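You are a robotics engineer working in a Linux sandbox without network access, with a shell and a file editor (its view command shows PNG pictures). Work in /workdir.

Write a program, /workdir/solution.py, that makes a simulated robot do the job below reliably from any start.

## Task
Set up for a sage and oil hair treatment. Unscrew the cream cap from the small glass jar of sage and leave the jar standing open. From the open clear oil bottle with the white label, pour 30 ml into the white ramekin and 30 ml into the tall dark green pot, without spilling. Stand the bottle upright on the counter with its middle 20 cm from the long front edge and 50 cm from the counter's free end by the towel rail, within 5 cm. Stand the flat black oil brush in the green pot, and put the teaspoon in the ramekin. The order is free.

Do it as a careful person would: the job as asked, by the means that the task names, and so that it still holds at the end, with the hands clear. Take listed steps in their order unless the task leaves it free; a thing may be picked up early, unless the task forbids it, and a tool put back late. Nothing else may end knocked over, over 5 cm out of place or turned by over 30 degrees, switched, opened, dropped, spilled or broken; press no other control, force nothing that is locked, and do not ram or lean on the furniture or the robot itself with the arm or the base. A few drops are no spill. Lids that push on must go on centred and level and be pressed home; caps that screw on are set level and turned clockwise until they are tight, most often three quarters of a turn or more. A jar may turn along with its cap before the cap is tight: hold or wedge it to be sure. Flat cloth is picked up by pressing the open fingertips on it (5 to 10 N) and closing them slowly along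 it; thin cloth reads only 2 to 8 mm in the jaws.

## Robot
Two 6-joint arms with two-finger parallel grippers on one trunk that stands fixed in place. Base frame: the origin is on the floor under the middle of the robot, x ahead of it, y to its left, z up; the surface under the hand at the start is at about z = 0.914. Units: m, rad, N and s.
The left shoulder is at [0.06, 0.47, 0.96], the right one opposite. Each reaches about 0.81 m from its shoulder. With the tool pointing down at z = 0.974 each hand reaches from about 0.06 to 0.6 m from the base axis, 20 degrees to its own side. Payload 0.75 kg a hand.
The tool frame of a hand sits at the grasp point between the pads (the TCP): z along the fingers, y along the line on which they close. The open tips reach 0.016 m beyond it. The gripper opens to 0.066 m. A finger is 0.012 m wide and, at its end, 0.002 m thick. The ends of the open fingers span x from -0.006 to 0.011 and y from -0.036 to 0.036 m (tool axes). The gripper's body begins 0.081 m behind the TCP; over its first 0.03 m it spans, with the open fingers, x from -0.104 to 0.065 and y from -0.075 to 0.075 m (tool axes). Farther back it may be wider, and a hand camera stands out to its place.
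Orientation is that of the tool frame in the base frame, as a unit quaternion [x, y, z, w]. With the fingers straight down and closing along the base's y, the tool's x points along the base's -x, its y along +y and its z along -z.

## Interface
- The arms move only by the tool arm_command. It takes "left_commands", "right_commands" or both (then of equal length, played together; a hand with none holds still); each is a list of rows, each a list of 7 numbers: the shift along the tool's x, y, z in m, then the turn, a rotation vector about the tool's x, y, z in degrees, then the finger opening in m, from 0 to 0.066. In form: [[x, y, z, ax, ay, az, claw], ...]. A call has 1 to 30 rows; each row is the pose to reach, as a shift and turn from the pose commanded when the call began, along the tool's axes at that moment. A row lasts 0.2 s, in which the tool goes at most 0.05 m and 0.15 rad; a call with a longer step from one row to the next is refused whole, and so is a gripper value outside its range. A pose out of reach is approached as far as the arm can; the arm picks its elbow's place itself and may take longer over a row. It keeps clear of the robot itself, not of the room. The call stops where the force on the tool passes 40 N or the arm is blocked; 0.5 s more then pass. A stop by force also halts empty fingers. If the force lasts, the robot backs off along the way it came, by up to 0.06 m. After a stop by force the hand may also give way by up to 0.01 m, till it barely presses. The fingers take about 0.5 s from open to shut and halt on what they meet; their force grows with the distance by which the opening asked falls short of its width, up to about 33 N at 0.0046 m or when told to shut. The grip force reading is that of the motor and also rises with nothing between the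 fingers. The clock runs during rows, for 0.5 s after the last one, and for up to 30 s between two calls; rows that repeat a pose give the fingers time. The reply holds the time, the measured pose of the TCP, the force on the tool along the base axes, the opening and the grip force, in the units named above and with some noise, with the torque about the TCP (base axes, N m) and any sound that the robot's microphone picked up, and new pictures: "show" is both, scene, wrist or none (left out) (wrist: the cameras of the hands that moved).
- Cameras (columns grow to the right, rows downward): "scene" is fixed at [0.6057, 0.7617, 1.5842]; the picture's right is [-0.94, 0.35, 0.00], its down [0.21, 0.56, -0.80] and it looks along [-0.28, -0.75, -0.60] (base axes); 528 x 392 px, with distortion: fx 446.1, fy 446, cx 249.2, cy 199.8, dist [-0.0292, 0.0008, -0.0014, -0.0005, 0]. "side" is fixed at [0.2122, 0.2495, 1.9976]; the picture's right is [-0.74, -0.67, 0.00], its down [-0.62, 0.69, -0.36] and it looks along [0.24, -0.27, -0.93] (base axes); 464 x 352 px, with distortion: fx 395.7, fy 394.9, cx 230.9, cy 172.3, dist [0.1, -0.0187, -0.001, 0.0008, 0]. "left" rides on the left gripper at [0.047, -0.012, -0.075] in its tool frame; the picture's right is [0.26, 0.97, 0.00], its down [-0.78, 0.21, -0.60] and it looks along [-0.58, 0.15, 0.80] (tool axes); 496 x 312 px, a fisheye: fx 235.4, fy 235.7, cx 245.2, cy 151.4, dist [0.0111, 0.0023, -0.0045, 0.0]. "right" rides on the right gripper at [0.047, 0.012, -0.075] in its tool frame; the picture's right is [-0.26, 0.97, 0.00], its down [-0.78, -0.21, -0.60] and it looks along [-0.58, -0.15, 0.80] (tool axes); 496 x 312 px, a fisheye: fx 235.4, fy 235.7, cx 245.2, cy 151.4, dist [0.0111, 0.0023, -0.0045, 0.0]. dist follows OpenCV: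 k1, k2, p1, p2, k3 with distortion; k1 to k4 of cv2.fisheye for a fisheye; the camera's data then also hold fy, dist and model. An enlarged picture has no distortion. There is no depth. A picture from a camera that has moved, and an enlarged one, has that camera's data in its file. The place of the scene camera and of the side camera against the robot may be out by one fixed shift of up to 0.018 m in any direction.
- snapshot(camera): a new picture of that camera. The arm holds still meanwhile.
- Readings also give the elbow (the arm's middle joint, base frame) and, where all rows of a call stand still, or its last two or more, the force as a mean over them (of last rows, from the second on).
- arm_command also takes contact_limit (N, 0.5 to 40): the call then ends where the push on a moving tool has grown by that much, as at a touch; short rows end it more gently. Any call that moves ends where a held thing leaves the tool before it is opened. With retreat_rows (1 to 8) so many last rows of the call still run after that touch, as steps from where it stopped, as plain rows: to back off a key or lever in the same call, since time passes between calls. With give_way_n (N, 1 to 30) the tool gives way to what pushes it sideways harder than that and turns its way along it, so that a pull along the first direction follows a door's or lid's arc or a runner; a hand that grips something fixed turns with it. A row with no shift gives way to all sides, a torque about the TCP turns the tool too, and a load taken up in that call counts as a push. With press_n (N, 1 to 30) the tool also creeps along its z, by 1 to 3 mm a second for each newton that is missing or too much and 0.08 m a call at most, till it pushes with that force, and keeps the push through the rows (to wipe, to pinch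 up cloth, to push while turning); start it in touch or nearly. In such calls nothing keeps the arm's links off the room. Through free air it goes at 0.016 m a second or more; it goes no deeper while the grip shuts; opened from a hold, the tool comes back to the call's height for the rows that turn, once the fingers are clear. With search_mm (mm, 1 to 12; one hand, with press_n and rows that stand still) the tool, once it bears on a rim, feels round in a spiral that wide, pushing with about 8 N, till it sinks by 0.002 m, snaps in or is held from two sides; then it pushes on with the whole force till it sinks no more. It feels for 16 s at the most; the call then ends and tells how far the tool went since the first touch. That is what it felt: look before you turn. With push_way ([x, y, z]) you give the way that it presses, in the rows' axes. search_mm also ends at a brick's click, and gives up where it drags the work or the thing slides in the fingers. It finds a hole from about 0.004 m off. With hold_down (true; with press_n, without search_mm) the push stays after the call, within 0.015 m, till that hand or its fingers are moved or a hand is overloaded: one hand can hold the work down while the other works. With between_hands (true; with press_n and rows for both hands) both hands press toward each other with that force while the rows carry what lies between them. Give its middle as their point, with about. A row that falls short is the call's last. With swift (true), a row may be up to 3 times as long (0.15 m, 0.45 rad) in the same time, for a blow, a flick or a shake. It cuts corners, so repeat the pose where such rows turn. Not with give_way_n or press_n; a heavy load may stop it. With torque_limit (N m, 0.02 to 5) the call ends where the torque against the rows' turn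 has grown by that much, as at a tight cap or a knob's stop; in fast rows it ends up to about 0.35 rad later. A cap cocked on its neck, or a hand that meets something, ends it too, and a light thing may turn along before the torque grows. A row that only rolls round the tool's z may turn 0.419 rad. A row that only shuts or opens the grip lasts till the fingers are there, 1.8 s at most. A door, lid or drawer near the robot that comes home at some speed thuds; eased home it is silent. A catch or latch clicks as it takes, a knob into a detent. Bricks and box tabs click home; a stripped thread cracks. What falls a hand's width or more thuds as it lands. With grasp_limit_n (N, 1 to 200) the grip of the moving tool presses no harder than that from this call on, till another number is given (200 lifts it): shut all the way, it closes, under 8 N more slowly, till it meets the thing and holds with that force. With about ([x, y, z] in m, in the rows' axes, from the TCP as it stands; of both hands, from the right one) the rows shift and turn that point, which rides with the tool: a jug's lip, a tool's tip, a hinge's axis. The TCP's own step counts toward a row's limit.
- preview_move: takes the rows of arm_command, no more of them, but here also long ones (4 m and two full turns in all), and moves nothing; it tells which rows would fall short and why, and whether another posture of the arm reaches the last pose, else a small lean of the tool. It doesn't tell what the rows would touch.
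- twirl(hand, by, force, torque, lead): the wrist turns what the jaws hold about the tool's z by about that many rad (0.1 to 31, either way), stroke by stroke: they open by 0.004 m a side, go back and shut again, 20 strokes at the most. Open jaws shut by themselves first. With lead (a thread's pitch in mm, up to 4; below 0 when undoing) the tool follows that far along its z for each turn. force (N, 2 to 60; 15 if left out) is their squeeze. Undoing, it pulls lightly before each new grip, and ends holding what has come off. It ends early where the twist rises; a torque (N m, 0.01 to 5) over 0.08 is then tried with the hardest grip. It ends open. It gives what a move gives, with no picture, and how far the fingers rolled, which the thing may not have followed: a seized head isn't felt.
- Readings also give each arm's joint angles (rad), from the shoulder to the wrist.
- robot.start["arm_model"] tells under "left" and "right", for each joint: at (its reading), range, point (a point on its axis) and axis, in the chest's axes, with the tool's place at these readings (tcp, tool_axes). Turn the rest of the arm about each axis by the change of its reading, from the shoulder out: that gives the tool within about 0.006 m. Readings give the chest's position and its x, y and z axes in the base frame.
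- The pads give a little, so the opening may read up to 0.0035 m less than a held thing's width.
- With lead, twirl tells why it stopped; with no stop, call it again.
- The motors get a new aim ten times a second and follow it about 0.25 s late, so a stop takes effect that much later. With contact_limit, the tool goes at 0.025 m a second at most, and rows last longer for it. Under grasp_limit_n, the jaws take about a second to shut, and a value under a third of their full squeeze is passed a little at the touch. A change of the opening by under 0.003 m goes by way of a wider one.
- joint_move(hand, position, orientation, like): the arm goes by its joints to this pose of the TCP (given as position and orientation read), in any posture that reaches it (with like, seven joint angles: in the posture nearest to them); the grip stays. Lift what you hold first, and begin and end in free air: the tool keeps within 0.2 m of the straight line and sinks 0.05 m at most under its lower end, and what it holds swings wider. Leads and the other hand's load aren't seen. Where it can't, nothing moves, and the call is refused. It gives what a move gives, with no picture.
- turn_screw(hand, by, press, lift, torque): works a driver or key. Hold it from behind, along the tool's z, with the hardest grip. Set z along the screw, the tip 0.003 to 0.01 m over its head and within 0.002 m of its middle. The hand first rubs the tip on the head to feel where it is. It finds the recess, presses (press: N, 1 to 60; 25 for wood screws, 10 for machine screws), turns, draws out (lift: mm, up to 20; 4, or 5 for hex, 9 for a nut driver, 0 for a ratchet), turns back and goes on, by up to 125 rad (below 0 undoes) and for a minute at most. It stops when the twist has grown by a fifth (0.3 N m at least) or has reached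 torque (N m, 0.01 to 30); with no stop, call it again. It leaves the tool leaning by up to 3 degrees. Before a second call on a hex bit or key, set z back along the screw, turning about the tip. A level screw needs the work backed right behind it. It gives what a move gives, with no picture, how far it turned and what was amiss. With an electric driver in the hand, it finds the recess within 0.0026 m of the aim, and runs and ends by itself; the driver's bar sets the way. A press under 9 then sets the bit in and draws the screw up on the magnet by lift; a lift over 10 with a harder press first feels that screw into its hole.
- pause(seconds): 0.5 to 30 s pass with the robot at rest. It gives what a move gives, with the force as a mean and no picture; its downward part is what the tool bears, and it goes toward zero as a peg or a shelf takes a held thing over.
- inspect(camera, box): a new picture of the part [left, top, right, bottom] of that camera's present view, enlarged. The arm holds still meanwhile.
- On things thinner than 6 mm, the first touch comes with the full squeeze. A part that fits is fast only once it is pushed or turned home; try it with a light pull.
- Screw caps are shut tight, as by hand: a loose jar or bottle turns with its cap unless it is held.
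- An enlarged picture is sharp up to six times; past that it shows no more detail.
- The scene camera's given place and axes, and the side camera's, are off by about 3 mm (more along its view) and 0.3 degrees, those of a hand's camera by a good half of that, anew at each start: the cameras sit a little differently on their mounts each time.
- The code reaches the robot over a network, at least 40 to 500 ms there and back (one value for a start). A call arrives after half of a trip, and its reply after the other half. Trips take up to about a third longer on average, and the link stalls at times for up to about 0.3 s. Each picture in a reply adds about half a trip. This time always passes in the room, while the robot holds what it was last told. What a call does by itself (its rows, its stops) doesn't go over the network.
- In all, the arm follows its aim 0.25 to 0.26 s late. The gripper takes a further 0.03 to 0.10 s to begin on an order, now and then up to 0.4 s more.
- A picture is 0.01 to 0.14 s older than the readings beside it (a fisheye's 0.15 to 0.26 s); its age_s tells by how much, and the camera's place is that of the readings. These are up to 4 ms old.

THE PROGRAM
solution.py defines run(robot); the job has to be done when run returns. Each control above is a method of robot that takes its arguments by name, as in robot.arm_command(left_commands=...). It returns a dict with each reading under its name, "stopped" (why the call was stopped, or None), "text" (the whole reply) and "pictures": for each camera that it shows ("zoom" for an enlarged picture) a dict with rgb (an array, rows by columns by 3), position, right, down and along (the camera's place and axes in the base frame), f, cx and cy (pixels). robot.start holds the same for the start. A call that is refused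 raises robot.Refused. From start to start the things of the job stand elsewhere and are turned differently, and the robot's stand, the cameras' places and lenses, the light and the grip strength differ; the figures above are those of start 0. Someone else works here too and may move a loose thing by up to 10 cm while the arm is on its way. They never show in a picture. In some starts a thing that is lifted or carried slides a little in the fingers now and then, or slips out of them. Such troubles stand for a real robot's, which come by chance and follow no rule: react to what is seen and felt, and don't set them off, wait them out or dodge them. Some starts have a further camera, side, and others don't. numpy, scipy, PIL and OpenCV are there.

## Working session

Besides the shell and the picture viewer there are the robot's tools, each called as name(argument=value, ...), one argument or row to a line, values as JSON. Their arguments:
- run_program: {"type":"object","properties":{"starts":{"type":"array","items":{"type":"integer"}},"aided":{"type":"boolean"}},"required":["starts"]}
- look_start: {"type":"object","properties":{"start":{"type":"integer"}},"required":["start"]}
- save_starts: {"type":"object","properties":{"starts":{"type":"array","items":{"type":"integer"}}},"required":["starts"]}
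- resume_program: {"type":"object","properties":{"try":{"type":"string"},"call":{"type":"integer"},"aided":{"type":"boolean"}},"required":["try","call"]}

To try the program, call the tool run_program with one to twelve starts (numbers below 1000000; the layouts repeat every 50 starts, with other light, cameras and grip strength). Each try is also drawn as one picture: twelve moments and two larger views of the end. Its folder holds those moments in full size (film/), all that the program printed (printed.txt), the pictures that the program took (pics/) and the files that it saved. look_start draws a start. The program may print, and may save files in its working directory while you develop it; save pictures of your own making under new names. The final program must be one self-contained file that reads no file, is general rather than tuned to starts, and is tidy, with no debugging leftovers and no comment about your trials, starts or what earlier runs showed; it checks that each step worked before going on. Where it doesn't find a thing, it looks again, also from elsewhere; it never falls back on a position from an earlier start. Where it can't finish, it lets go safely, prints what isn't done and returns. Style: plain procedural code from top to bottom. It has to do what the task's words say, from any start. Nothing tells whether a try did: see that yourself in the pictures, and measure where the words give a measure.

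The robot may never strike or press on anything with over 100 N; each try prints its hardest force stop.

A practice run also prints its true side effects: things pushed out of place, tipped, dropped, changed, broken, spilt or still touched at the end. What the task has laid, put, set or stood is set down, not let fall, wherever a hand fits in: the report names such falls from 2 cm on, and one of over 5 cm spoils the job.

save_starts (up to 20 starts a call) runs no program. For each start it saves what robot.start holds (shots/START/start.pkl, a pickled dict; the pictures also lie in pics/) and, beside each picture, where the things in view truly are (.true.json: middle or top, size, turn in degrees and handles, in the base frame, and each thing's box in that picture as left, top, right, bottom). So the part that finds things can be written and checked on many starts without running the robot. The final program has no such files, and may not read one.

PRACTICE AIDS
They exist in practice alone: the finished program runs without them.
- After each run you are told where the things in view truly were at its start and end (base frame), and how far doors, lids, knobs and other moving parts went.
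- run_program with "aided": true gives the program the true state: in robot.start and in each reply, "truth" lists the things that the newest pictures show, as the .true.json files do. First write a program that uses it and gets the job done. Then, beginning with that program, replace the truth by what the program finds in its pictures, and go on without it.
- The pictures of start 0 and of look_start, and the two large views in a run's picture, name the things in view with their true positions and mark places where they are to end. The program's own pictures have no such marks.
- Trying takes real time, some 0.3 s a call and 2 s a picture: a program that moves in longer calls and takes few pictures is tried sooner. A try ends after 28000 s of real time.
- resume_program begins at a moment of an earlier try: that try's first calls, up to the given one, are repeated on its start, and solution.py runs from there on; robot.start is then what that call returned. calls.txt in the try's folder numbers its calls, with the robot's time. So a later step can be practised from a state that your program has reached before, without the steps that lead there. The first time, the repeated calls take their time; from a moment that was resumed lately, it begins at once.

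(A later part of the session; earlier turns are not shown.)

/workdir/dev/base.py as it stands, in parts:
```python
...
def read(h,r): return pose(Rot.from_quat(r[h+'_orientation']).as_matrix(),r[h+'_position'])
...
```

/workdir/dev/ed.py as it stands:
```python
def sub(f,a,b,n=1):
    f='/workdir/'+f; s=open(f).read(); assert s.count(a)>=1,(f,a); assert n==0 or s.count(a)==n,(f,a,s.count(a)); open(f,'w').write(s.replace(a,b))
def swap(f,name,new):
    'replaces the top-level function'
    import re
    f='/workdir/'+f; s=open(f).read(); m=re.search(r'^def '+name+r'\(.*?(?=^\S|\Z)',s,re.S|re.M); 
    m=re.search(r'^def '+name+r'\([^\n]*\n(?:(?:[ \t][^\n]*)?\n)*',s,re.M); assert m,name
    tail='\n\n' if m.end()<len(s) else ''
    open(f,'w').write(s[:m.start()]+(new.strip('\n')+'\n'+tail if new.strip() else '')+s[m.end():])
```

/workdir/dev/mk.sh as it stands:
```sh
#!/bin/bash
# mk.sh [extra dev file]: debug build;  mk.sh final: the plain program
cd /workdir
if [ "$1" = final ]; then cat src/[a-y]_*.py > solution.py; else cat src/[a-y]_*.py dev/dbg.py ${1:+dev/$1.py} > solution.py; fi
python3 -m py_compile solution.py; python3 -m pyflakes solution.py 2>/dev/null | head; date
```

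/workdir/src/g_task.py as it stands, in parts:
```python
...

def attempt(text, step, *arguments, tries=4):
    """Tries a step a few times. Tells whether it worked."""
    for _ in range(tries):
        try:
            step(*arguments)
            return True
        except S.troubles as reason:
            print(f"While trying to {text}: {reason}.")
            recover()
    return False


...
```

```bash
cd /workdir; cat dev/spg.py; python3 dev/spg.py spoon 015 2>&1 | tail -70 | cut -c1-170
```

```text
# spoon/brush grasps of all aided runs: how the thing sat at the shut, and what it did afterwards
exec(open('/workdir/dev/lib.py').read())
name=sys.argv[1]
for run in sorted(glob.glob('/workdir/runs/0*')):
    if run[14:17]<sys.argv[2] or not os.path.exists(run+'/log.pkl'): continue
    d=pickle.load(open(run+'/log.pkl','rb')); S.error=d['S']['error']; L=d['log']; T={}
    for n,l in enumerate(L):
        r=l['r']; T.update({t['name']:t for t in r.get('truth') or []})
        if l['control']!='arm_command' or TN[name] not in T: continue
        for h in HANDS:
            rows=l['args'].get(h+'_commands')
            if rows and rows[-1][6]==0 and L[n-1]['r'].get(h+'_finger_gap',0)>.02 and L[n-1]['r'][h+'_finger_gap']<.036:
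                S.reply=r; tp=tool_pose(h); t=T[TN[name]]; P=shift(t['centre'])@spin(2,rad(t['yaw'])); tip=(inv(P)@tp@shift(0,0,.016))
                if norm(tip[:3,3])>.1 or abs(tip[1,3])>.015: continue
                seq=[]; TT=dict(T)
                for m in range(n+1,len(L)):
                    q=L[m]['r']; TT.update({t['name']:t for t in q.get('truth') or []})
                    rr=L[m]['args'].get(h+'_commands')
                    if rr and rr[-1][6]>0: break
                    if rr: seq.append(f"{TT[TN[name]].get('tilt')}/{q[h+'_finger_gap']*1e3:.1f}")
                print(run[14:].replace('_start',' '),h[0],'x%.0f y%.0f z%.1f'%(tip[0,3]*1e3,tip[1,3]*1e3,(tip[2,3]+t['centre'][2]-COUNTER)*1e3),'lean%.0f %s'%(np.degrees(np.arctan2(tip[0,2],-tip[2,2])),'+-'[int(tip[1,1]<0)]),'side%.0f skew%.0f'%(np.degrees(np.arcsin(tip[2,1])),np.degrees(np.arcsin(tip[0,1]))),'gap%.1f Fz%.0f|'%(r[h+'_finger_gap']*1e3,r[h+'_contact_force'][2]),*seq[:5],'..',seq[-1] if seq else '')
015 24 r x-32 y2 z3.2 lean12 + side-1 skew-1 gap6.9 Fz17| 2/6.9 2/6.9 34/6.9 34/6.9 34/6.9 .. 34/6.9
015 25 l x-41 y2 z2.1 lean24 + side0 skew-0 gap7.6 Fz13| 1/7.6 0/7.6 48/7.6 48/7.6 50/7.6 .. 48/7.6
015 27 l x-34 y3 z3.4 lean12 + side0 skew-1 gap7.4 Fz10| 3/7.4 2/7.4 65/7.3 65/7.3 66/7.3 .. 66/7.3
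015 28 l x-28 y1 z4.1 lean12 + side-0 skew-1 gap7.4 Fz13| 1/7.4 1/7.4 45/7.4 51/7.4 50/7.4 .. 50/7.4
015 33 r x-48 y-3 z2.0 lean-12 + side0 skew0 gap8.3 Fz1| 1/8.3 50/8.3 49/8.3 50/8.3 49/8.3 .. 49/8.3
015 39 r x-51 y3 z4.6 lean-25 + side-1 skew1 gap7.7 Fz3| 0/7.7 0/7.7 1/7.7 18/0.0 .. 18/0.0
015 39 r x-42 y5 z4.4 lean-37 + side-1 skew2 gap6.8 Fz12| 19/6.8 19/6.8 23/6.7 22/6.7 21/6.7 .. 91/1.2
015 39 r x-42 y1 z3.7 lean-0 - side-0 skew3 gap6.7 Fz7| 11/6.6 11/6.6 48/6.6 53/6.6 51/6.6 .. 50/6.6
017 250 r x-37 y-0 z3.6 lean-25 + side-1 skew-1 gap7.2 Fz11| 4/7.2 3/7.2 34/7.2 34/7.2 33/7.2 .. 33/7.2
017 251 r x-35 y-2 z2.2 lean1 + side-0 skew0 gap7.5 Fz22| 2/7.0 1/7.0 36/7.0 36/7.0 35/7.0 .. 35/7.0
017 252 r x-60 y5 z5.7 lean-25 - side-0 skew-1 gap7.7 Fz11| 1/7.7 30/7.7 31/7.7 32/7.7 33/7.7 .. 32/7.7
017 253 r x-36 y-4 z1.2 lean12 + side0 skew1 gap7.4 Fz7| 4/7.4 6/7.4 66/7.4 64/7.4 65/7.4 .. 68/7.4
017 256 r x-37 y-3 z3.0 lean1 + side0 skew1 gap7.1 Fz14| 0/7.1 0/7.1 47/7.1 49/7.1 47/7.1 .. 48/7.1
017 260 r x-41 y1 z2.1 lean12 + side1 skew0 gap8.0 Fz3| 1/8.0 48/8.0 47/8.0 48/8.0 48/8.0 .. 48/8.0
017 261 r x-38 y2 z0.4 lean-1 + side-0 skew-0 gap7.7 Fz-0| 1/7.6 57/7.6 58/7.6 57/7.6 57/7.6 .. 59/7.6
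018 262 r x-40 y3 z1.0 lean-13 + side0 skew1 gap7.3 Fz13| 6/7.3 6/7.3 39/7.3 38/7.3 37/7.3 .. 37/7.3
018 263 l x-36 y-2 z1.7 lean-24 + side-0 skew0 gap7.1 Fz10| 2/7.1 32/7.1 32/7.1 32/7.1 33/7.1 .. 32/7.1
018 264 r x-47 y1 z2.6 lean-0 + side0 skew1 gap8.2 Fz9| 1/8.2 38/8.2 60/8.2 60/8.2 62/8.2 .. 61/8.2
018 265 r x-37 y3 z0.2 lean0 + side-0 skew-0 gap7.4 Fz17| 1/7.4 0/7.4 38/7.4 37/7.4 37/7.4 .. 38/7.4
018 279 r x-59 y-1 z5.1 lean37 + side-0 skew0 gap8.2 Fz12| 1/8.2 1/8.2 61/8.2 61/8.2 61/8.2 .. 59/8.2
018 280 l x-46 y-6 z0.5 lean-0 + side0 skew-1 gap7.6 Fz20| 2/7.5 2/7.5 29/7.5 29/7.5 29/7.5 .. 29/7.5
018 281 l x-52 y-3 z2.5 lean37 + side1 skew0 gap8.1 Fz11| 1/8.1 1/8.1 48/8.1 48/8.1 49/8.1 .. 45/8.1
019 282 r x-39 y5 z3.4 lean-12 + side0 skew3 gap7.0 Fz10| 92/1.2 .. 92/1.2
019 282 r x-48 y3 z9.5 lean48 + side1 skew-3 gap6.3 Fz6| 175/6.3 175/6.3 146/6.2 145/6.2 147/6.2 .. 160/6.2
019 284 l x-35 y2 z5.1 lean24 + side-0 skew-0 gap7.2 Fz7| 1/7.2 48/7.2 48/7.2 49/7.2 49/7.2 .. 50/7.2
019 285 r x-40 y-1 z0.8 lean-25 + side-0 skew0 gap7.2 Fz11| 1/7.2 0/7.2 34/7.2 33/7.2 33/7.2 .. 33/7.2
019 286 r x-32 y-6 z4.3 lean12 + side-0 skew-0 gap6.8 Fz6| 0/6.8 0/6.8 60/6.8 61/6.8 61/6.8 .. 64/6.8
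019 287 l x-41 y9 z1.7 lean0 + side-0 skew0 gap7.6 Fz8| 1/7.6 1/7.6 35/7.6 37/7.6 36/7.6 .. 36/7.6
019 288 r x-41 y0 z2.4 lean-0 + side-0 skew0 gap7.3 Fz18| 5/7.2 5/7.2 4/7.2 21/7.2 38/7.2 .. 40/7.2
019 290 r x-43 y3 z1.3 lean12 + side0 skew0 gap7.3 Fz15| 5/7.3 5/7.3 50/7.3 50/7.3 49/7.3 .. 51/7.2
021 291 r x-33 y-4 z2.8 lean0 + side-1 skew-0 gap7.4 Fz17| 4/7.4 3/7.4 32/7.4 33/7.4 34/7.4 .. 35/7.4
021 292 r x-47 y-5 z7.3 lean-24 - side0 skew-0 gap7.0 Fz11| 2/6.9 31/6.9 29/6.9 30/6.9 30/6.9 .. 29/6.9
021 294 r x-41 y2 z1.8 lean-11 + side-0 skew-1 gap7.0 Fz13| 3/7.0 3/7.0 30/7.0 30/7.0 30/7.0 .. 31/7.0
021 295 r x-39 y0 z1.4 lean0 + side-1 skew-2 gap7.8 Fz4| 10/7.8 10/7.8 53/7.8 52/7.8 53/7.8 .. 55/7.8
021 296 l x-43 y-4 z5.1 lean-24 + side-0 skew-1 gap7.3 Fz12| 1/7.3 1/7.3 41/7.3 1/7.3 1/7.3 .. 0/7.3
021 296 r x-54 y-1 z8.1 lean36 + side-0 skew-1 gap8.0 Fz10| 21/8.0 21/8.0 109/1.1 .. 109/1.1
021 297 r x-55 y-1 z0.5 lean-0 + side-0 skew-1 gap8.1 Fz12| 13/8.1 13/8.1 50/8.0 50/8.0 47/8.0 .. 47/8.0
021 299 r x-36 y-3 z0.8 lean-12 + side-0 skew-1 gap7.4 Fz9| 3/7.4 3/7.4 49/7.4 52/7.3 51/7.3 .. 50/7.3
022 354 r x-37 y6 z2.1 lean-12 + side-1 skew10 gap1.6 Fz16| .. 
022 354 r x-37 y7 z2.0 lean-12 + side-1 skew10 gap1.7 Fz16| .. 
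022 354 r x-36 y4 z2.0 lean-13 + side-0 skew0 gap6.8 Fz12| 8/6.8 8/6.8 32/6.8 32/6.8 30/6.7 .. 30/6.7
022 355 l x-35 y-7 z3.5 lean12 + side-0 skew0 gap7.3 Fz9| 6/7.3 7/7.3 38/7.3 43/7.3 44/7.3 .. 44/7.3
022 357 l x-35 y-2 z0.7 lean-25 + side0 skew-1 gap7.3 Fz15| 1/7.3 27/6.7 32/6.7 34/6.7 34/6.7 .. 32/6.7
022 358 r x-39 y-0 z4.0 lean-25 + side1 skew-0 gap7.1 Fz8| 3/7.1 3/7.1 34/6.9 34/6.9 34/6.9 .. 31/6.9
022 359 l x-29 y1 z1.8 lean-24 + side-0 skew-0 gap7.2 Fz13| 1/7.1 52/7.1 31/7.1 30/7.1 30/7.1 .. 27/7.1
022 366 r x-41 y2 z7.9 lean-25 + side0 skew-0 gap7.4 Fz10| 3/7.4 56/7.4 30/7.4 37/7.4 38/7.4 .. 37/7.4
022 367 r x-42 y5 z0.9 lean-24 + side-0 skew1 gap7.0 Fz12| 9/7.0 8/7.0 33/7.0 33/7.0 32/7.0 .. 31/7.0
```

```bash
cd /workdir; python3 - <<'EOF'
exec(open('/workdir/dev/ed.py').read())
sub('src/g_task.py','def attempt(text, step, *arguments, tries=4):','def attempt(text, step, *arguments, tries=5):')
EOF
bash dev/mk.sh
```

```text
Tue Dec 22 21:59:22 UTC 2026
```

run_program(
  starts=[368,369,370,371,372,373,374],
  aided=true,
)

```text
start 368: the program ran to its end; ended at 664 s after 439 calls; force stops 0; side effects: none; picture: runs/023_start368/film.png
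truly, at the start (base frame, m): sage jar middle [0.473, -0.34, 0.961], turned 24.0 degrees; coconut oil bottle middle [0.512, -0.117, 0.984], turned -167.0 degrees; oil dish middle [0.528, -0.011, 0.937], turned -20.0 degrees; brush pot middle [0.46, 0.107, 0.964], turned 67.0 degrees; counter front top [0.435, -0.45, 0.914], turned -180.0 degrees; oil brush middle [0.409, 0.233, 0.918], turned 22.0 degrees; teaspoon middle [0.357, 0.094, 0.921], turned 93.0 degrees; spice jar lid middle [0.473, -0.34, 1.005], turned 24.0 degrees
truly, at the end (base frame, m): sage jar middle [0.471, -0.341, 0.961], turned 13.0 degrees; coconut oil bottle middle [0.473, -0.161, 0.984], turned 101.0 degrees; oil dish middle [0.528, -0.011, 0.937], turned -20.0 degrees; brush pot middle [0.46, 0.107, 0.964], turned 67.0 degrees; counter front top [0.435, -0.45, 0.914], turned -180.0 degrees; oil brush middle [0.462, 0.084, 1.014], turned 92.0 degrees; teaspoon middle [0.496, 0.0, 0.956], turned -20.0 degrees; spice jar lid middle [0.36, -0.199, 0.922], turned -30.0 degrees
truly, parts that move: black clip lever turns from 0 (shut) to 34 (open) degrees: -0 at the start, -0 to -0 on the way, -0 at the end; pink clip lever turns from 0 (shut) to 34 (open) degrees: -0 at the start, -0 to -0 on the way, -0 at the end; teal clip lever turns from 0 (shut) to 34 (open) degrees: -0 at the start, -0 to -0 on the way, -0 at the end; brown claw clip wing turns from 0 (shut) to 58 (open) degrees: -0 at the start, -0 to -0 on the way, -0 at the end; curling iron clamp turns from 0 (shut) to 24 (open) degrees: -0 at the start, -0 to -0 on the way, -0 at the end; second end chest drawer slides from 0 (shut) to 455 (open) mm: 0 at the start, 0 to 0 on the way, 0 at the end; top end chest drawer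 slides from 0 (shut) to 455 (open) mm: 0 at the start, 0 to 0 on the way, 0 at the end; curling iron dial turns from 0 (shut) to 240 (open) degrees: 0 at the start, 0 to 0 on the way, 0 at the end
All done.

start 369: the program ran to its end; ended at 725 s after 464 calls; force stops 0; side effects: none; picture: runs/023_start369/film.png
truly, at the start (base frame, m): sage jar middle [0.477, -0.349, 0.961], turned -93.0 degrees; coconut oil bottle middle [0.495, -0.16, 0.984], turned -47.0 degrees; oil dish middle [0.488, -0.056, 0.937], turned -1.0 degrees; brush pot middle [0.524, 0.067, 0.964], turned 30.0 degrees; counter front top [0.435, -0.5, 0.914], turned -180.0 degrees; oil brush middle [0.489, 0.195, 0.918], turned 33.0 degrees; teaspoon middle [0.369, 0.081, 0.921], turned 3.0 degrees; spice jar lid middle [0.477, -0.349, 1.005], turned -93.0 degrees
truly, at the end (base frame, m): sage jar middle [0.477, -0.349, 0.961], turned -93.0 degrees; coconut oil bottle middle [0.495, -0.219, 0.984], turned 35.0 degrees; oil dish middle [0.488, -0.056, 0.937], turned -1.0 degrees; brush pot middle [0.524, 0.067, 0.964], turned 30.0 degrees; counter front top [0.435, -0.5, 0.914], turned -180.0 degrees; oil brush middle [0.528, 0.044, 1.013], turned 99.0 degrees; teaspoon middle [0.465, -0.03, 0.957], turned -39.0 degrees; spice jar lid middle [0.388, -0.164, 0.922], turned -130.0 degrees
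truly, parts that move: black clip lever turns from 0 (shut) to 34 (open) degrees: -0 at the start, -0 to -0 on the way, -0 at the end; pink clip lever turns from 0 (shut) to 34 (open) degrees: -0 at the start, -0 to -0 on the way, -0 at the end; teal clip lever turns from 0 (shut) to 34 (open) degrees: -0 at the start, -0 to -0 on the way, -0 at the end; brown claw clip wing turns from 0 (shut) to 58 (open) degrees: -0 at the start, -0 to -0 on the way, -0 at the end; curling iron clamp turns from 0 (shut) to 24 (open) degrees: -0 at the start, -0 to -0 on the way, -0 at the end; top end chest drawer slides from 0 (shut) to 455 (open) mm: 0 at the start, 0 to 0 on the way, 0 at the end; second end chest drawer slides from 0 (shut) to 455 (open) mm: 0 at the start, 0 to 0 on the way, 0 at the end; curling iron dial turns from 0 (shut) to 240 (open) degrees: 0 at the start, 0 to 0 on the way, 0 at the end
While trying to put the teaspoon in the ramekin: the spoon slipped out of the fingers.
While trying to put the teaspoon in the ramekin: the spoon slipped out of the fingers.
All done.

start 370: the program ran to its end; ended at 516 s after 373 calls; force stops 0; side effects: none; picture: runs/023_start370/film.png
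truly, at the start (base frame, m): sage jar middle [0.393, -0.267, 0.961], turned -12.0 degrees; coconut oil bottle middle [0.496, -0.111, 0.984], turned 64.0 degrees; oil dish middle [0.537, 0.054, 0.937], turned 131.0 degrees; brush pot middle [0.388, 0.141, 0.964], turned 108.0 degrees; counter front top [0.435, -0.4, 0.914], turned -180.0 degrees; oil brush middle [0.525, 0.301, 0.918], turned -80.0 degrees; teaspoon middle [0.368, -0.007, 0.921], turned 60.0 degrees; spice jar lid middle [0.393, -0.267, 1.005], turned -12.0 degrees
truly, at the end (base frame, m): sage jar middle [0.39, -0.268, 0.961], turned -3.0 degrees; coconut oil bottle middle [0.5, -0.127, 0.984], turned 152.0 degrees; oil dish middle [0.537, 0.054, 0.937], turned 131.0 degrees; brush pot middle [0.388, 0.141, 0.964], turned 108.0 degrees; counter front top [0.435, -0.4, 0.914], turned -180.0 degrees; oil brush middle [0.409, 0.151, 1.013], turned -155.0 degrees; teaspoon middle [0.552, 0.026, 0.956], turned 121.0 degrees; spice jar lid middle [0.388, -0.183, 0.922], turned -47.0 degrees
truly, parts that move: pink clip lever turns from 0 (shut) to 34 (open) degrees: -0 at the start, -0 to -0 on the way, -0 at the end; black clip lever turns from 0 (shut) to 34 (open) degrees: -0 at the start, -0 to -0 on the way, -0 at the end; teal clip lever turns from 0 (shut) to 34 (open) degrees: -0 at the start, -0 to -0 on the way, -0 at the end; brown claw clip wing turns from 0 (shut) to 58 (open) degrees: -0 at the start, -0 to -0 on the way, -0 at the end; curling iron clamp turns from 0 (shut) to 24 (open) degrees: -0 at the start, -0 to -0 on the way, -0 at the end; top end chest drawer slides from 0 (shut) to 455 (open) mm: 0 at the start, 0 to 0 on the way, 0 at the end; curling iron dial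 turns from 0 (shut) to 240 (open) degrees: 0 at the start, 0 to 0 on the way, 0 at the end
All done.

start 371: the program ran to its end; ended at 572 s after 408 calls; force stops 0; side effects: none; picture: runs/023_start371/film.png
truly, at the start (base frame, m): sage jar middle [0.501, -0.404, 0.961], turned 178.0 degrees; coconut oil bottle middle [0.531, -0.166, 0.984], turned 106.0 degrees; oil dish middle [0.607, -0.066, 0.937], turned -159.0 degrees; brush pot middle [0.53, 0.065, 0.964], turned 120.0 degrees; counter front top [0.485, -0.5, 0.914], turned 180.0 degrees; oil brush middle [0.436, 0.139, 0.918], turned 96.0 degrees; teaspoon middle [0.426, -0.051, 0.921], turned 45.0 degrees; spice jar lid middle [0.501, -0.404, 1.005], turned 178.0 degrees
truly, at the end (base frame, m): sage jar middle [0.501, -0.405, 0.961], turned 177.0 degrees; coconut oil bottle middle [0.549, -0.224, 0.984], turned 33.0 degrees; oil dish middle [0.607, -0.066, 0.937], turned -159.0 degrees; brush pot middle [0.53, 0.065, 0.964], turned 120.0 degrees; counter front top [0.485, -0.5, 0.914], turned 180.0 degrees; oil brush middle [0.552, 0.056, 1.013], turned 159.0 degrees; teaspoon middle [0.625, -0.092, 0.956], turned 119.0 degrees; spice jar lid middle [0.439, -0.193, 0.922], turned 144.0 degrees
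truly, parts that move: black clip lever turns from 0 (shut) to 34 (open) degrees: -0 at the start, -0 to -0 on the way, -0 at the end; pink clip lever turns from 0 (shut) to 34 (open) degrees: -0 at the start, -0 to -0 on the way, -0 at the end; teal clip lever turns from 0 (shut) to 34 (open) degrees: -0 at the start, -0 to -0 on the way, -0 at the end; top end chest drawer slides from 0 (shut) to 455 (open) mm: 0 at the start, 0 to 0 on the way, 0 at the end; curling iron clamp turns from 0 (shut) to 24 (open) degrees: -0 at the start, -0 to -0 on the way, -0 at the end; brown claw clip wing turns from 0 (shut) to 58 (open) degrees: -0 at the start, -0 to -0 on the way, -0 at the end; second end chest drawer slides from 0 (shut) to 455 (open) mm: 0 at the start, 0 to 0 on the way, 0 at the end; curling iron dial turns from 0 (shut) to 240 (open) degrees: 0 at the start, 0 to 0 on the way, 0 at the end
All done.

start 372: the program ran to its end; ended at 655 s after 355 calls; force stops 0; side effects: none; picture: runs/023_start372/film.png
truly, at the start (base frame, m): sage jar middle [0.374, -0.196, 0.961], turned -128.0 degrees; coconut oil bottle middle [0.453, -0.223, 0.984], turned -21.0 degrees; oil dish middle [0.49, -0.107, 0.937], turned -4.0 degrees; brush pot middle [0.425, -0.004, 0.964], turned 154.0 degrees; counter front top [0.385, -0.5, 0.914], turned -180.0 degrees; oil brush middle [0.395, 0.135, 0.918], turned 6.0 degrees; teaspoon middle [0.304, -0.026, 0.921], turned -138.0 degrees; spice jar lid middle [0.374, -0.196, 1.005], turned -128.0 degrees; pink clip lever middle [0.62, -0.35, 0.929], turned to -0.0 degrees (shut 0.0, open 34.0); elastic hair tie middle [0.634, -0.441, 0.916]; sectioning clip middle [0.62, -0.35, 0.922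], turned -172.0 degrees; hair lock middle [0.71, -0.507, 1.224]; hair lock middle [0.71, -0.517, 1.217]; hair lock middle [0.71, -0.528, 1.212]; hair lock middle [0.71, -0.539, 1.208]; hair lock middle [0.71, -0.55, 1.213]
truly, at the end (base frame, m): sage jar middle [0.376, -0.198, 0.961], turned -137.0 degrees; coconut oil bottle middle [0.447, -0.226, 0.984], turned -124.0 degrees; oil dish middle [0.49, -0.107, 0.937], turned -4.0 degrees; brush pot middle [0.425, -0.004, 0.964], turned 154.0 degrees; counter front top [0.385, -0.5, 0.914], turned -180.0 degrees; oil brush middle [0.428, -0.027, 1.013], turned 99.0 degrees; teaspoon middle [0.526, -0.107, 0.957], turned -179.0 degrees; spice jar lid middle [0.304, -0.259, 0.922], turned -174.0 degrees
truly, parts that move: pink clip lever turns from 0 (shut) to 34 (open) degrees: -0 at the start, -0 to -0 on the way, -0 at the end; black clip lever turns from 0 (shut) to 34 (open) degrees: -0 at the start, -0 to -0 on the way, -0 at the end; teal clip lever turns from 0 (shut) to 34 (open) degrees: -0 at the start, -0 to -0 on the way, -0 at the end; curling iron clamp turns from 0 (shut) to 24 (open) degrees: -0 at the start, -0 to -0 on the way, -0 at the end; curling iron dial turns from 0 (shut) to 240 (open) degrees: 0 at the start, 0 to 0 on the way, 0 at the end; brown claw clip wing turns from 0 (shut) to 58 (open) degrees: -0 at the start, -0 to -0 on the way, -0 at the end; second end chest drawer slides from 0 (shut) to 455 (open) mm: 0 at the start, 0 to 0 on the way, 0 at the end; top end chest drawer slides from 0 (shut) to 455 (open) mm: 0 at the start, 0 to 0 on the way, 0 at the end
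All done.

start 373: the program ran to its end; ended at 589 s after 433 calls; force stops 0; side effects: none; picture: runs/023_start373/film.png
truly, at the start (base frame, m): sage jar middle [0.45, -0.208, 0.961], turned 147.0 degrees; coconut oil bottle middle [0.516, -0.06, 0.984], turned -178.0 degrees; oil dish middle [0.552, 0.028, 0.937], turned -6.0 degrees; brush pot middle [0.519, 0.255, 0.964], turned 9.0 degrees; counter front top [0.435, -0.4, 0.914], turned -180.0 degrees; oil brush middle [0.388, 0.244, 0.918], turned 95.0 degrees; teaspoon middle [0.369, 0.093, 0.921], turned -179.0 degrees; spice jar lid middle [0.45, -0.208, 1.005], turned 147.0 degrees
truly, at the end (base frame, m): sage jar middle [0.448, -0.208, 0.961], turned 136.0 degrees; coconut oil bottle middle [0.498, -0.124, 0.984], turned 116.0 degrees; oil dish middle [0.535, 0.125, 0.937], turned -4.0 degrees; brush pot middle [0.519, 0.255, 0.964], turned 9.0 degrees; counter front top [0.435, -0.4, 0.914], turned -180.0 degrees; oil brush middle [0.523, 0.232, 1.013], turned 103.0 degrees; teaspoon middle [0.542, 0.091, 0.957], turned 99.0 degrees; spice jar lid middle [0.359, -0.186, 0.922], turned 70.0 degrees
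truly, parts that move: pink clip lever turns from 0 (shut) to 34 (open) degrees: -0 at the start, -0 to -0 on the way, -0 at the end; black clip lever turns from 0 (shut) to 34 (open) degrees: -0 at the start, -0 to -0 on the way, -0 at the end; teal clip lever turns from 0 (shut) to 34 (open) degrees: -0 at the start, -0 to -0 on the way, -0 at the end; brown claw clip wing turns from 0 (shut) to 58 (open) degrees: -0 at the start, -0 to -0 on the way, -0 at the end; curling iron clamp turns from 0 (shut) to 24 (open) degrees: -0 at the start, -0 to -0 on the way, -0 at the end; curling iron dial turns from 0 (shut) to 240 (open) degrees: 0 at the start, 0 to 0 on the way, 0 at the end; top end chest drawer slides from 0 (shut) to 455 (open) mm: 0 at the start, 0 to 0 on the way, 0 at the end; second end chest drawer slides from 0 (shut) to 455 (open) mm: 0 at the start, 0 to 0 on the way, 0 at the end
All done.

start 374: the program ran to its end; ended at 580 s after 434 calls; force stops 0; side effects: none; picture: runs/023_start374/film.png
truly, at the start (base frame, m): sage jar middle [0.43, -0.199, 0.961], turned 141.0 degrees; coconut oil bottle middle [0.518, -0.202, 0.984], turned 83.0 degrees; oil dish middle [0.507, -0.081, 0.937], turned -26.0 degrees; brush pot middle [0.504, 0.025, 0.964], turned 4.0 degrees; counter front top [0.435, -0.5, 0.914], turned -180.0 degrees; oil brush middle [0.479, 0.162, 0.918], turned -2.0 degrees; teaspoon middle [0.342, 0.029, 0.921], turned 127.0 degrees; spice jar lid middle [0.43, -0.199, 1.005], turned 141.0 degrees
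truly, at the end (base frame, m): sage jar middle [0.426, -0.201, 0.961], turned 141.0 degrees; coconut oil bottle middle [0.511, -0.226, 0.984], turned 122.0 degrees; oil dish middle [0.507, -0.081, 0.937], turned -26.0 degrees; brush pot middle [0.504, 0.025, 0.964], turned 4.0 degrees; counter front top [0.435, -0.5, 0.914], turned -180.0 degrees; oil brush middle [0.503, 0.002, 1.013], turned 89.0 degrees; teaspoon middle [0.483, -0.06, 0.956], turned -41.0 degrees; spice jar lid middle [0.357, -0.161, 0.922], turned 44.0 degrees
truly, parts that move: black clip lever turns from 0 (shut) to 34 (open) degrees: -0 at the start, -0 to -0 on the way, -0 at the end; pink clip lever turns from 0 (shut) to 34 (open) degrees: -0 at the start, -0 to -0 on the way, -0 at the end; teal clip lever turns from 0 (shut) to 34 (open) degrees: -0 at the start, -0 to -0 on the way, -0 at the end; brown claw clip wing turns from 0 (shut) to 58 (open) degrees: -0 at the start, -0 to -0 on the way, -0 at the end; top end chest drawer slides from 0 (shut) to 455 (open) mm: 0 at the start, 0 to 0 on the way, 0 at the end; curling iron clamp turns from 0 (shut) to 24 (open) degrees: -0 at the start, -0 to -0 on the way, -0 at the end; second end chest drawer slides from 0 (shut) to 455 (open) mm: 0 at the start, 0 to 0 on the way, 0 at the end; curling iron dial turns from 0 (shut) to 240 (open) degrees: 0 at the start, 0 to 0 on the way, 0 at the end
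All done.
```

```bash
cd /workdir; python3 dev/judge.py 023; for r in runs/023*; do echo $r; grep POURED $r/trace.txt | awk '{printf "%s:%s>%s(%s) ", substr($5,1,1),$7,$9,$15} END {print ""}'; done; python3 dev/spg.py spoon 023
```

```text
023_start368 bottle 28 tilt 0 | brush 23 z1.014 | spoon 34 z0.956 | cap z0.922 | jar 2 | F 34 | {'ramekin': 31.5, 'pot': 28.8} True
023_start369 bottle 5 tilt 0 | brush 23 z1.013 | spoon 35 z0.957 | cap z0.922 | jar 0 | F 34 | {'ramekin': 32.6, 'pot': 32.4} True
      [184 p75 t325] REPLY arm_command stopped in row 11 (right hand): the held thing left the tool; the commanded pose is now the measured one
      [184 p75 t325] PRINT While trying to put the teaspoon in the ramekin: the spoon slipped out of the fingers.
      [191 p79 t334] SEARCH spoon true[-4, 0, 0] yaw-0 tilt0/0
      [215 p86 t376] REPLY arm_command stopped in row 11 (right hand): the held thing left the tool; the commanded pose is now the measured one
      [215 p86 t376] PRINT While trying to put the teaspoon in the ramekin: the spoon slipped out of the fingers.
      [220 p90 t381] SEARCH spoon true[-5, 1, 0] yaw-1 tilt0/5
023_start370 bottle 7 tilt 0 | brush 23 z1.013 | spoon 32 z0.956 | cap z0.922 | jar 3 | F 37 | {'ramekin': 30.2, 'pot': 31.0} True
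023_start371 bottle 4 tilt 0 | brush 24 z1.013 | spoon 32 z0.956 | cap z0.922 | jar 1 | F 38 | {'ramekin': 32.1, 'pot': 29.6} True
023_start372 bottle 7 tilt 0 | brush 23 z1.013 | spoon 36 z0.957 | cap z0.922 | jar 3 | F 28 | {'ramekin': 29.5, 'pot': 29.9} False
023_start373 bottle 4 tilt 0 | brush 23 z1.013 | spoon 35 z0.957 | cap z0.922 | jar 2 | F 32 | {'ramekin': 31.0, 'pot': 28.6} True
      [57 p28 t102] look_over MOVED ramekin d[-16.8, 97.4, 0.0] r[0.0, 0.0, 0.0] true[-2, -5, 0] yaw4 tilt0/0
023_start374 bottle 13 tilt 0 | brush 23 z1.013 | spoon 32 z0.956 | cap z0.922 | jar 4 | F 38 | {'ramekin': 29.0, 'pot': 29.7} True
runs/023_start368
r:18.6>17.8(-0.06) r:7.9>8.8(0.02) r:2.7>5.0(0.22) p:18.6>18.3(0.20) p:7.6>6.8(0.12) p:3.5>3.6(0.04) 
runs/023_start369
r:18.6>16.6(-0.14) r:8.6>7.5(-0.26) r:4.1>8.5(0.20) p:18.6>27.6(0.56) p:2.1>4.8(0.90) 
runs/023_start370
r:18.6>11.9(-0.56) r:11.5>13.7(-0.38) r:3.3>4.6(-0.20) p:18.6>22.2(0.00) p:5.3>5.3(0.00) p:2.1>3.4(0.18) 
runs/023_start371
r:18.6>15.3(-0.24) r:9.4>9.0(-0.28) r:4.1>3.6(-0.34) r:1.9>4.3(-0.02) p:18.6>16.1(-0.18) p:8.9>6.9(-0.40) p:4.8>3.5(-0.58) p:2.7>3.1(-0.52) 
runs/023_start372
r:18.6>17.3(-0.08) r:8.2>12.1(0.24) p:18.6>20.3(0.34) p:6.4>7.2(0.44) p:2.1>2.4(0.48) 
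runs/023_start373
r:18.6>18.8(0.02) r:7.3>8.3(0.06) r:2.3>3.9(0.28) p:18.6>21.3(0.44) p:5.8>7.2(0.60) 
runs/023_start374
r:18.6>14.3(-0.32) r:10.0>4.9(-0.92) r:7.1>6.7(-0.98) r:3.1>3.1(-0.98) p:18.6>18.4(-1.00) p:7.5>9.7(-0.80) p:1.7>1.6(-0.82) 
023 368 r x-37 y1 z7.3 lean24 + side-0 skew-0 gap7.5 Fz12| 1/7.5 1/7.5 44/7.5 44/7.5 47/7.5 .. 47/7.5
023 369 r x-41 y-1 z5.8 lean36 + side-0 skew0 gap7.3 Fz4| 1/7.3 0/0.0 .. 0/0.0
023 369 r x-41 y1 z1.9 lean12 + side0 skew0 gap7.0 Fz2| 0/7.0 5/0.0 .. 5/0.0
023 369 r x-45 y-0 z2.8 lean12 + side-1 skew0 gap7.6 Fz7| 2/7.6 2/7.6 34/7.6 37/7.6 37/7.6 .. 37/7.6
023 370 l x-53 y-1 z4.5 lean-25 - side0 skew1 gap7.8 Fz4| 1/7.8 0/7.8 32/7.8 30/7.8 28/7.8 .. 29/7.8
023 371 r x-36 y1 z-1.6 lean0 + side-0 skew-0 gap7.4 Fz16| 1/7.4 1/7.4 47/7.4 46/7.4 46/7.4 .. 47/7.4
023 372 r x-38 y-2 z0.7 lean-24 + side-0 skew-0 gap7.2 Fz5| 1/7.2 0/7.2 30/7.2 30/7.2 32/7.2 .. 31/7.2
023 373 l x-30 y3 z2.9 lean-0 + side-0 skew-1 gap7.1 Fz6| 5/6.8 6/6.8 14/6.8 39/6.8 39/6.8 .. 35/6.8
023 374 r x-33 y1 z3.9 lean12 + side-1 skew-1 gap7.5 Fz14| 3/7.4 3/7.4 32/7.4 37/7.4 37/7.4 .. 38/7.4
```

```bash
cd /workdir; for r in runs/021* runs/022*; do echo -n "${r#runs/} "; grep POURED $r/trace.txt | awk '{printf "%s:%s>%s(%s) ", substr($5,1,1),$7,$9,$15} END {print ""}'; done; cat dev/lv4.py; grep "POURED\|TIP\|in_hand right bottle\|in_hand left bottle\|LEVEL" runs/023_start369/trace.txt | cut -c1-170
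```

```text
021_start291 r:18.6>17.8(-0.04) r:7.9>10.0(0.16) r:1.9>0.3(-0.10) r:1.7>3.2(0.00) p:18.6>20.9(0.14) p:6.0>7.7(0.32) 
021_start292 r:18.6>17.9(-0.04) r:7.9>7.1(-0.12) r:3.6>4.5(-0.02) p:18.6>15.7(-0.24) p:9.2>8.5(-0.30) p:4.1>4.1(-0.30) p:1.6>0.8(-0.44) 
021_start294 r:18.6>14.9(-0.28) r:9.7>8.5(-0.40) r:4.6>5.6(-0.28) p:18.6>16.3(-0.44) p:8.8>7.6(-0.58) p:4.2>4.0(-0.62) p:1.8>1.7(-0.64) 
021_start295 r:18.6>17.3(-0.08) r:8.2>8.2(-0.08) r:3.3>2.4(-0.22) r:1.8>1.9(-0.20) p:18.6>15.7(-0.42) p:9.2>8.3(-0.52) p:4.2>3.4(-0.64) p:2.2>1.6(-0.74) 
021_start296 r:18.6>18.5(0.00) r:7.5>8.2(0.08) r:2.6>2.9(0.12) p:18.6>15.9(-0.08) p:9.1>8.7(-0.12) p:3.9>4.9(0.02) 
021_start297 r:18.6>19.2(0.04) r:7.1>7.5(0.08) r:2.6>3.1(0.16) p:18.6>16.6(0.02) p:8.6>7.2(-0.14) p:4.3>4.3(-0.14) p:1.7>0.0(-0.42) p:1.7>0.5(-0.62) 
021_start299 r:18.6>16.2(-0.16) r:8.9>7.5(-0.30) r:4.4>9.8(0.22) p:18.6>19.8(0.28) p:6.7>6.7(0.26) p:2.7>2.2(0.18) 
022_start354 r:18.6>18.4(-0.02) r:7.6>7.0(-0.08) r:3.4>2.9(-0.14) r:1.6>3.3(0.10) p:18.6>17.8(0.06) p:7.9>7.2(-0.02) p:3.6>3.0(-0.10) p:1.8>0.2(-0.36) p:1.6>1.7(-0.36) 
022_start355 r:18.6>15.2(-0.26) r:9.5>9.2(-0.30) r:4.0>3.5(-0.36) r:1.9>2.7(-0.24) p:18.6>15.7(-0.46) p:9.2>8.2(-0.56) p:4.2>3.5(-0.66) p:2.1>0.2(-1.00) p:2.0>0.0(-1.34) p:2.0>4.1(-1.06) 
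022_start357 r:18.6>16.2(-0.16) r:8.9>8.6(-0.18) r:3.7>4.7(-0.10) p:18.6>17.3(-0.18) p:8.2>7.7(-0.24) p:3.6>3.9(-0.20) 
022_start358 r:18.6>14.5(-0.32) r:9.9>9.0(-0.42) r:4.5>4.3(-0.46) r:2.0>1.4(-0.54) p:18.6>17.8(-0.60) p:7.9>7.1(-0.68) p:3.7>15.9(0.18) 
022_start359 r:18.6>19.2(0.04) r:7.1>7.9(0.12) r:2.4>2.8(0.18) p:18.6>15.2(-0.06) p:9.5>9.6(-0.04) p:3.7>2.9(-0.16) p:1.9>1.9(-0.22) 
022_start366 r:18.6>22.1(0.20) r:5.3>6.6(0.34) p:18.6>16.8(0.22) p:8.5>6.8(0.02) p:4.4>4.9(0.08) p:1.5>1.5(0.08) 
022_start367 r:18.6>18.3(-0.02) r:7.6>7.2(-0.06) r:3.3>4.7(0.12) p:18.6>15.4(-0.12) p:9.4>7.3(-0.34) p:5.0>4.5(-0.42) p:2.3>0.5(-0.72) p:2.0>3.0(-0.70) 
exec(open('/workdir/dev/lib.py').read())
ims=[]
for run in sys.argv[1:]:
    d=load(run); row=[]
    for p in d['pics']:
        i=p['i']
        if p['camera'] in HANDS and p['why'][0]=='look_in_hand' and p['why'][2] in('pour_some','pour') and i+1<len(d['pics']):
            p=restore(d,i); h=p['camera']; nxt=d['pics'][i+1]['S']
            if h not in nxt['held']: continue
            pose=tool_pose(h)@nxt['held'][h][1]; oil=nxt['oil'] or 120
            eye=toward_camera(p,pose)[0]; A=np.arctan2(eye[1],eye[0])+rad(np.arange(-65,65,1.)); lev=BOTTLE_FLOOR+oil/ML_PER_METRE
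            Z=lev+np.arange(.014,-.014,-.0002)
            im=sample(p,p['rgb'].astype(np.float32),apply(pose,on_wall(A[None],Z[:,None],OIL_RADIUS)))[0]; im=np.ascontiguousarray((im*170/np.percentile(im,80)).clip(0,255).astype(np.uint8))
            im[70,:12]=im[70,-12:]=(0,255,255); cv2.putText(im,f"{oil:.1f} w{np.degrees(window_angle(nxt['held'][h][1])):.0f}",(2,12),0,.4,(0,0,255)); row.append(im)
    ims+=(row+[np.zeros_like(row[0])]*10)[:10]
show(ims,10)
[49 p24 t103] in_hand right bottle d[1.1, -1.0, 3.7] r[0.2, -0.1, 1.7] gap 0.0435 true[-5, -3, 5] yaw1 tilt0/0
[55 p27 t116] in_hand right bottle d[0.1, -0.1, -0.7] r[-0.0, -0.1, -0.4] gap 0.0435 true[-6, -1, 4] yaw1 tilt0/1
[83 p34 t154] in_hand right bottle d[-3.2, -1.1, 3.9] r[0.2, 0.1, 1.1] gap 0.043 true[-4, -2, 4] yaw-3 tilt1/0
[88 p37 t160] in_hand right bottle d[0.4, 0.8, -0.1] r[0.2, 0.1, -0.2] gap 0.0432 true[-4, -2, 3] yaw-4 tilt11/12
[92 p40 t164] in_hand right bottle d[-0.3, -0.5, -0.8] r[0.1, 0.1, -0.1] gap 0.0432 true[-4, -2, 3] yaw-4 tilt11/12
[92 p40 t164] LEVEL 0.0768 0.0632 0.0938 window 59.8
[99 p42 t180] TIP right 18.6 85.02 84.79 2.8
[100 p43 t180] in_hand right bottle d[-0.0, 0.0, -0.0] r[-0.0, 0.0, -0.0] gap 0.0432 true[-4, -2, 2] yaw-3 tilt11/12
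[100 p43 t180] LEVEL 0.0666 0.0562 0.0738 window 59.8
[100 p43 t180] POURED ramekin want 18.6 got 16.6 sum 16.6 left 100.6 e -0.14 miss 2.0
[107 p45 t197] TIP right 8.62 85.77 85.53 3.2
[108 p46 t197] in_hand right bottle d[-0.1, -0.0, 0.5] r[0.0, -0.1, 0.0] gap 0.0432 true[-3, -2, 3] yaw-3 tilt11/12
[108 p46 t197] LEVEL 0.062 0.0526 0.0677 window 59.8
[108 p46 t197] POURED ramekin want 8.6 got 7.5 sum 24.1 left 93.1 e -0.26 miss 1.7
[115 p48 t212] TIP right 4.15 86.03 86.08 1.7
[116 p49 t212] in_hand right bottle d[-0.9, -1.2, -1.3] r[-0.9, -1.7, -5.4] gap 0.0429 true[-3, -2, 3] yaw-6 tilt13/15
[116 p49 t212] LEVEL 0.0568 0.052 0.0632 window 65.2
[116 p49 t212] POURED ramekin want 4.1 got 8.5 sum 32.6 left 84.6 e 0.20 miss 4.3
[121 p52 t221] in_hand right bottle d[1.1, -0.6, 0.3] r[-0.5, -1.0, -0.1] gap 0.0429 true[-4, 0, 3] yaw-7 tilt17/18
[125 p55 t226] in_hand right bottle d[1.5, -0.1, -0.2] r[-0.5, -0.9, 0.9] gap 0.0429 true[-5, 0, 3] yaw-5 tilt17/17
[125 p55 t226] LEVEL 0.0543 0.0531 0.0605 window 64.5
[132 p57 t241] TIP right 18.6 90.09 90.77 0.8
[133 p58 t241] in_hand right bottle d[1.4, 0.2, 0.4] r[-0.4, -1.4, 1.5] gap 0.0431 true[-5, 0, 3] yaw-4 tilt19/17
[133 p58 t241] LEVEL 0.0374 0.0352 0.0501 window 62.9
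[133 p58 t241] POURED pot want 18.6 got 27.6 sum 27.6 left 53.0 e 0.56 miss 3.1
[140 p60 t256] TIP right 2.06 90.49 90.79 0.6
[141 p61 t256] in_hand right bottle d[0.1, 0.4, -0.4] r[0.3, -0.0, 0.2] gap 0.0431 true[-5, -1, 4] yaw-3 tilt19/17
[141 p61 t256] LEVEL 0.0345 0.0309 0.0387 window 62.5
[141 p61 t256] POURED pot want 2.1 got 4.8 sum 32.4 left 48.2 e 0.90 miss 2.8
[146 p64 t265] in_hand right bottle d[-0.6, 0.6, 0.3] r[0.7, 0.4, -0.1] gap 0.0431 true[-4, -4, 4] yaw-4 tilt1/2
```

```bash
cd /workdir; python3 dev/lv4.py 023_start368 023_start369 023_start370 023_start371 023_start372 023_start373 023_start374; for r in runs/022* runs/023*; do echo -n "${r#runs/} "; grep LEVEL $r/trace.txt | awk '{printf "%.1f ", $5*1000} END {print ""}'; done
```

```text
022_start354 78.4 67.1 62.8 61.0 59.0 59.0 48.0 48.2 43.8 41.9 41.8 40.7 
022_start355 79.6 70.3 64.6 62.5 60.8 60.8 51.2 46.1 43.9 43.8 43.8 41.3 
022_start357 78.4 68.5 63.2 60.3 60.6 50.0 45.3 42.9 
022_start358 78.0 69.1 63.6 61.0 60.1 59.8 48.9 44.6 34.9 
022_start359 78.8 67.0 62.2 60.5 60.2 50.9 45.0 43.2 42.1 
022_start366 77.8 64.2 60.2 60.5 50.3 46.1 43.1 42.2 
022_start367 78.0 66.7 62.3 59.4 59.4 49.9 45.4 42.7 42.4 40.6 
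023_start368 76.8 65.9 60.5 57.5 56.6 45.4 41.2 39.0 
023_start369 76.8 66.6 62.0 56.8 54.3 37.4 34.5 
023_start370 75.6 68.3 59.9 57.1 57.8 44.2 41.0 38.9 
023_start371 76.0 66.6 61.1 58.9 56.3 56.2 46.4 42.1 40.0 38.1 
023_start372 74.0 63.3 55.9 56.3 43.8 39.4 37.9 
023_start373 77.2 65.7 60.6 60.1 57.7 59.6 46.6 42.2 
023_start374 78.8 70.0 67.0 62.9 61.0 59.6 48.3 42.4 41.4 
```

View /workdir/v/a.png

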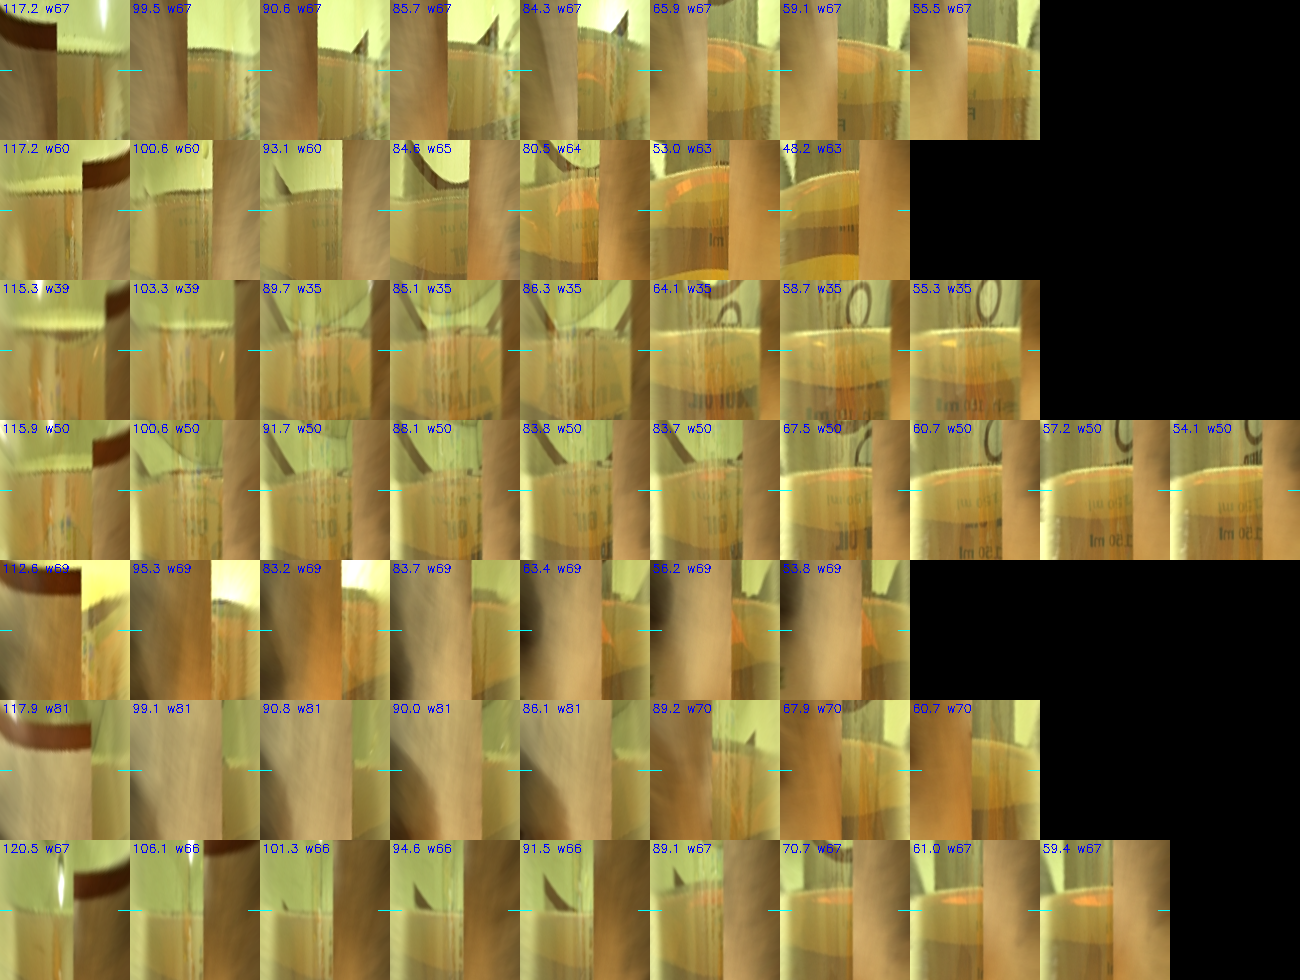

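```bash
cd /workdir; sed -i 's|im=sample(p,p\[.rgb.\].astype(np.float32),apply(pose,on_wall(A\[None\],Z\[:,None\],OIL_RADIUS)))|dz=(pose[2,3]-apply(pose,on_wall(A,0.,OIL_RADIUS))[:,2])/pose[2,2]; im=sample(p,p["rgb"].astype(np.float32),apply(pose,on_wall(A[None],Z[:,None]+dz,OIL_RADIUS)))|; s|im\[70,:12\]=im\[70,-12:\]=(0,255,255)|im[70,::8]=im[70,1::8]=(0,0,255)|' dev/lv4.py; python3 dev/lv4.py 023_start368 023_start369 023_start370 023_start371 023_start372 023_start373 023_start374 022_start357 022_start359
```

```text
(no output)
```

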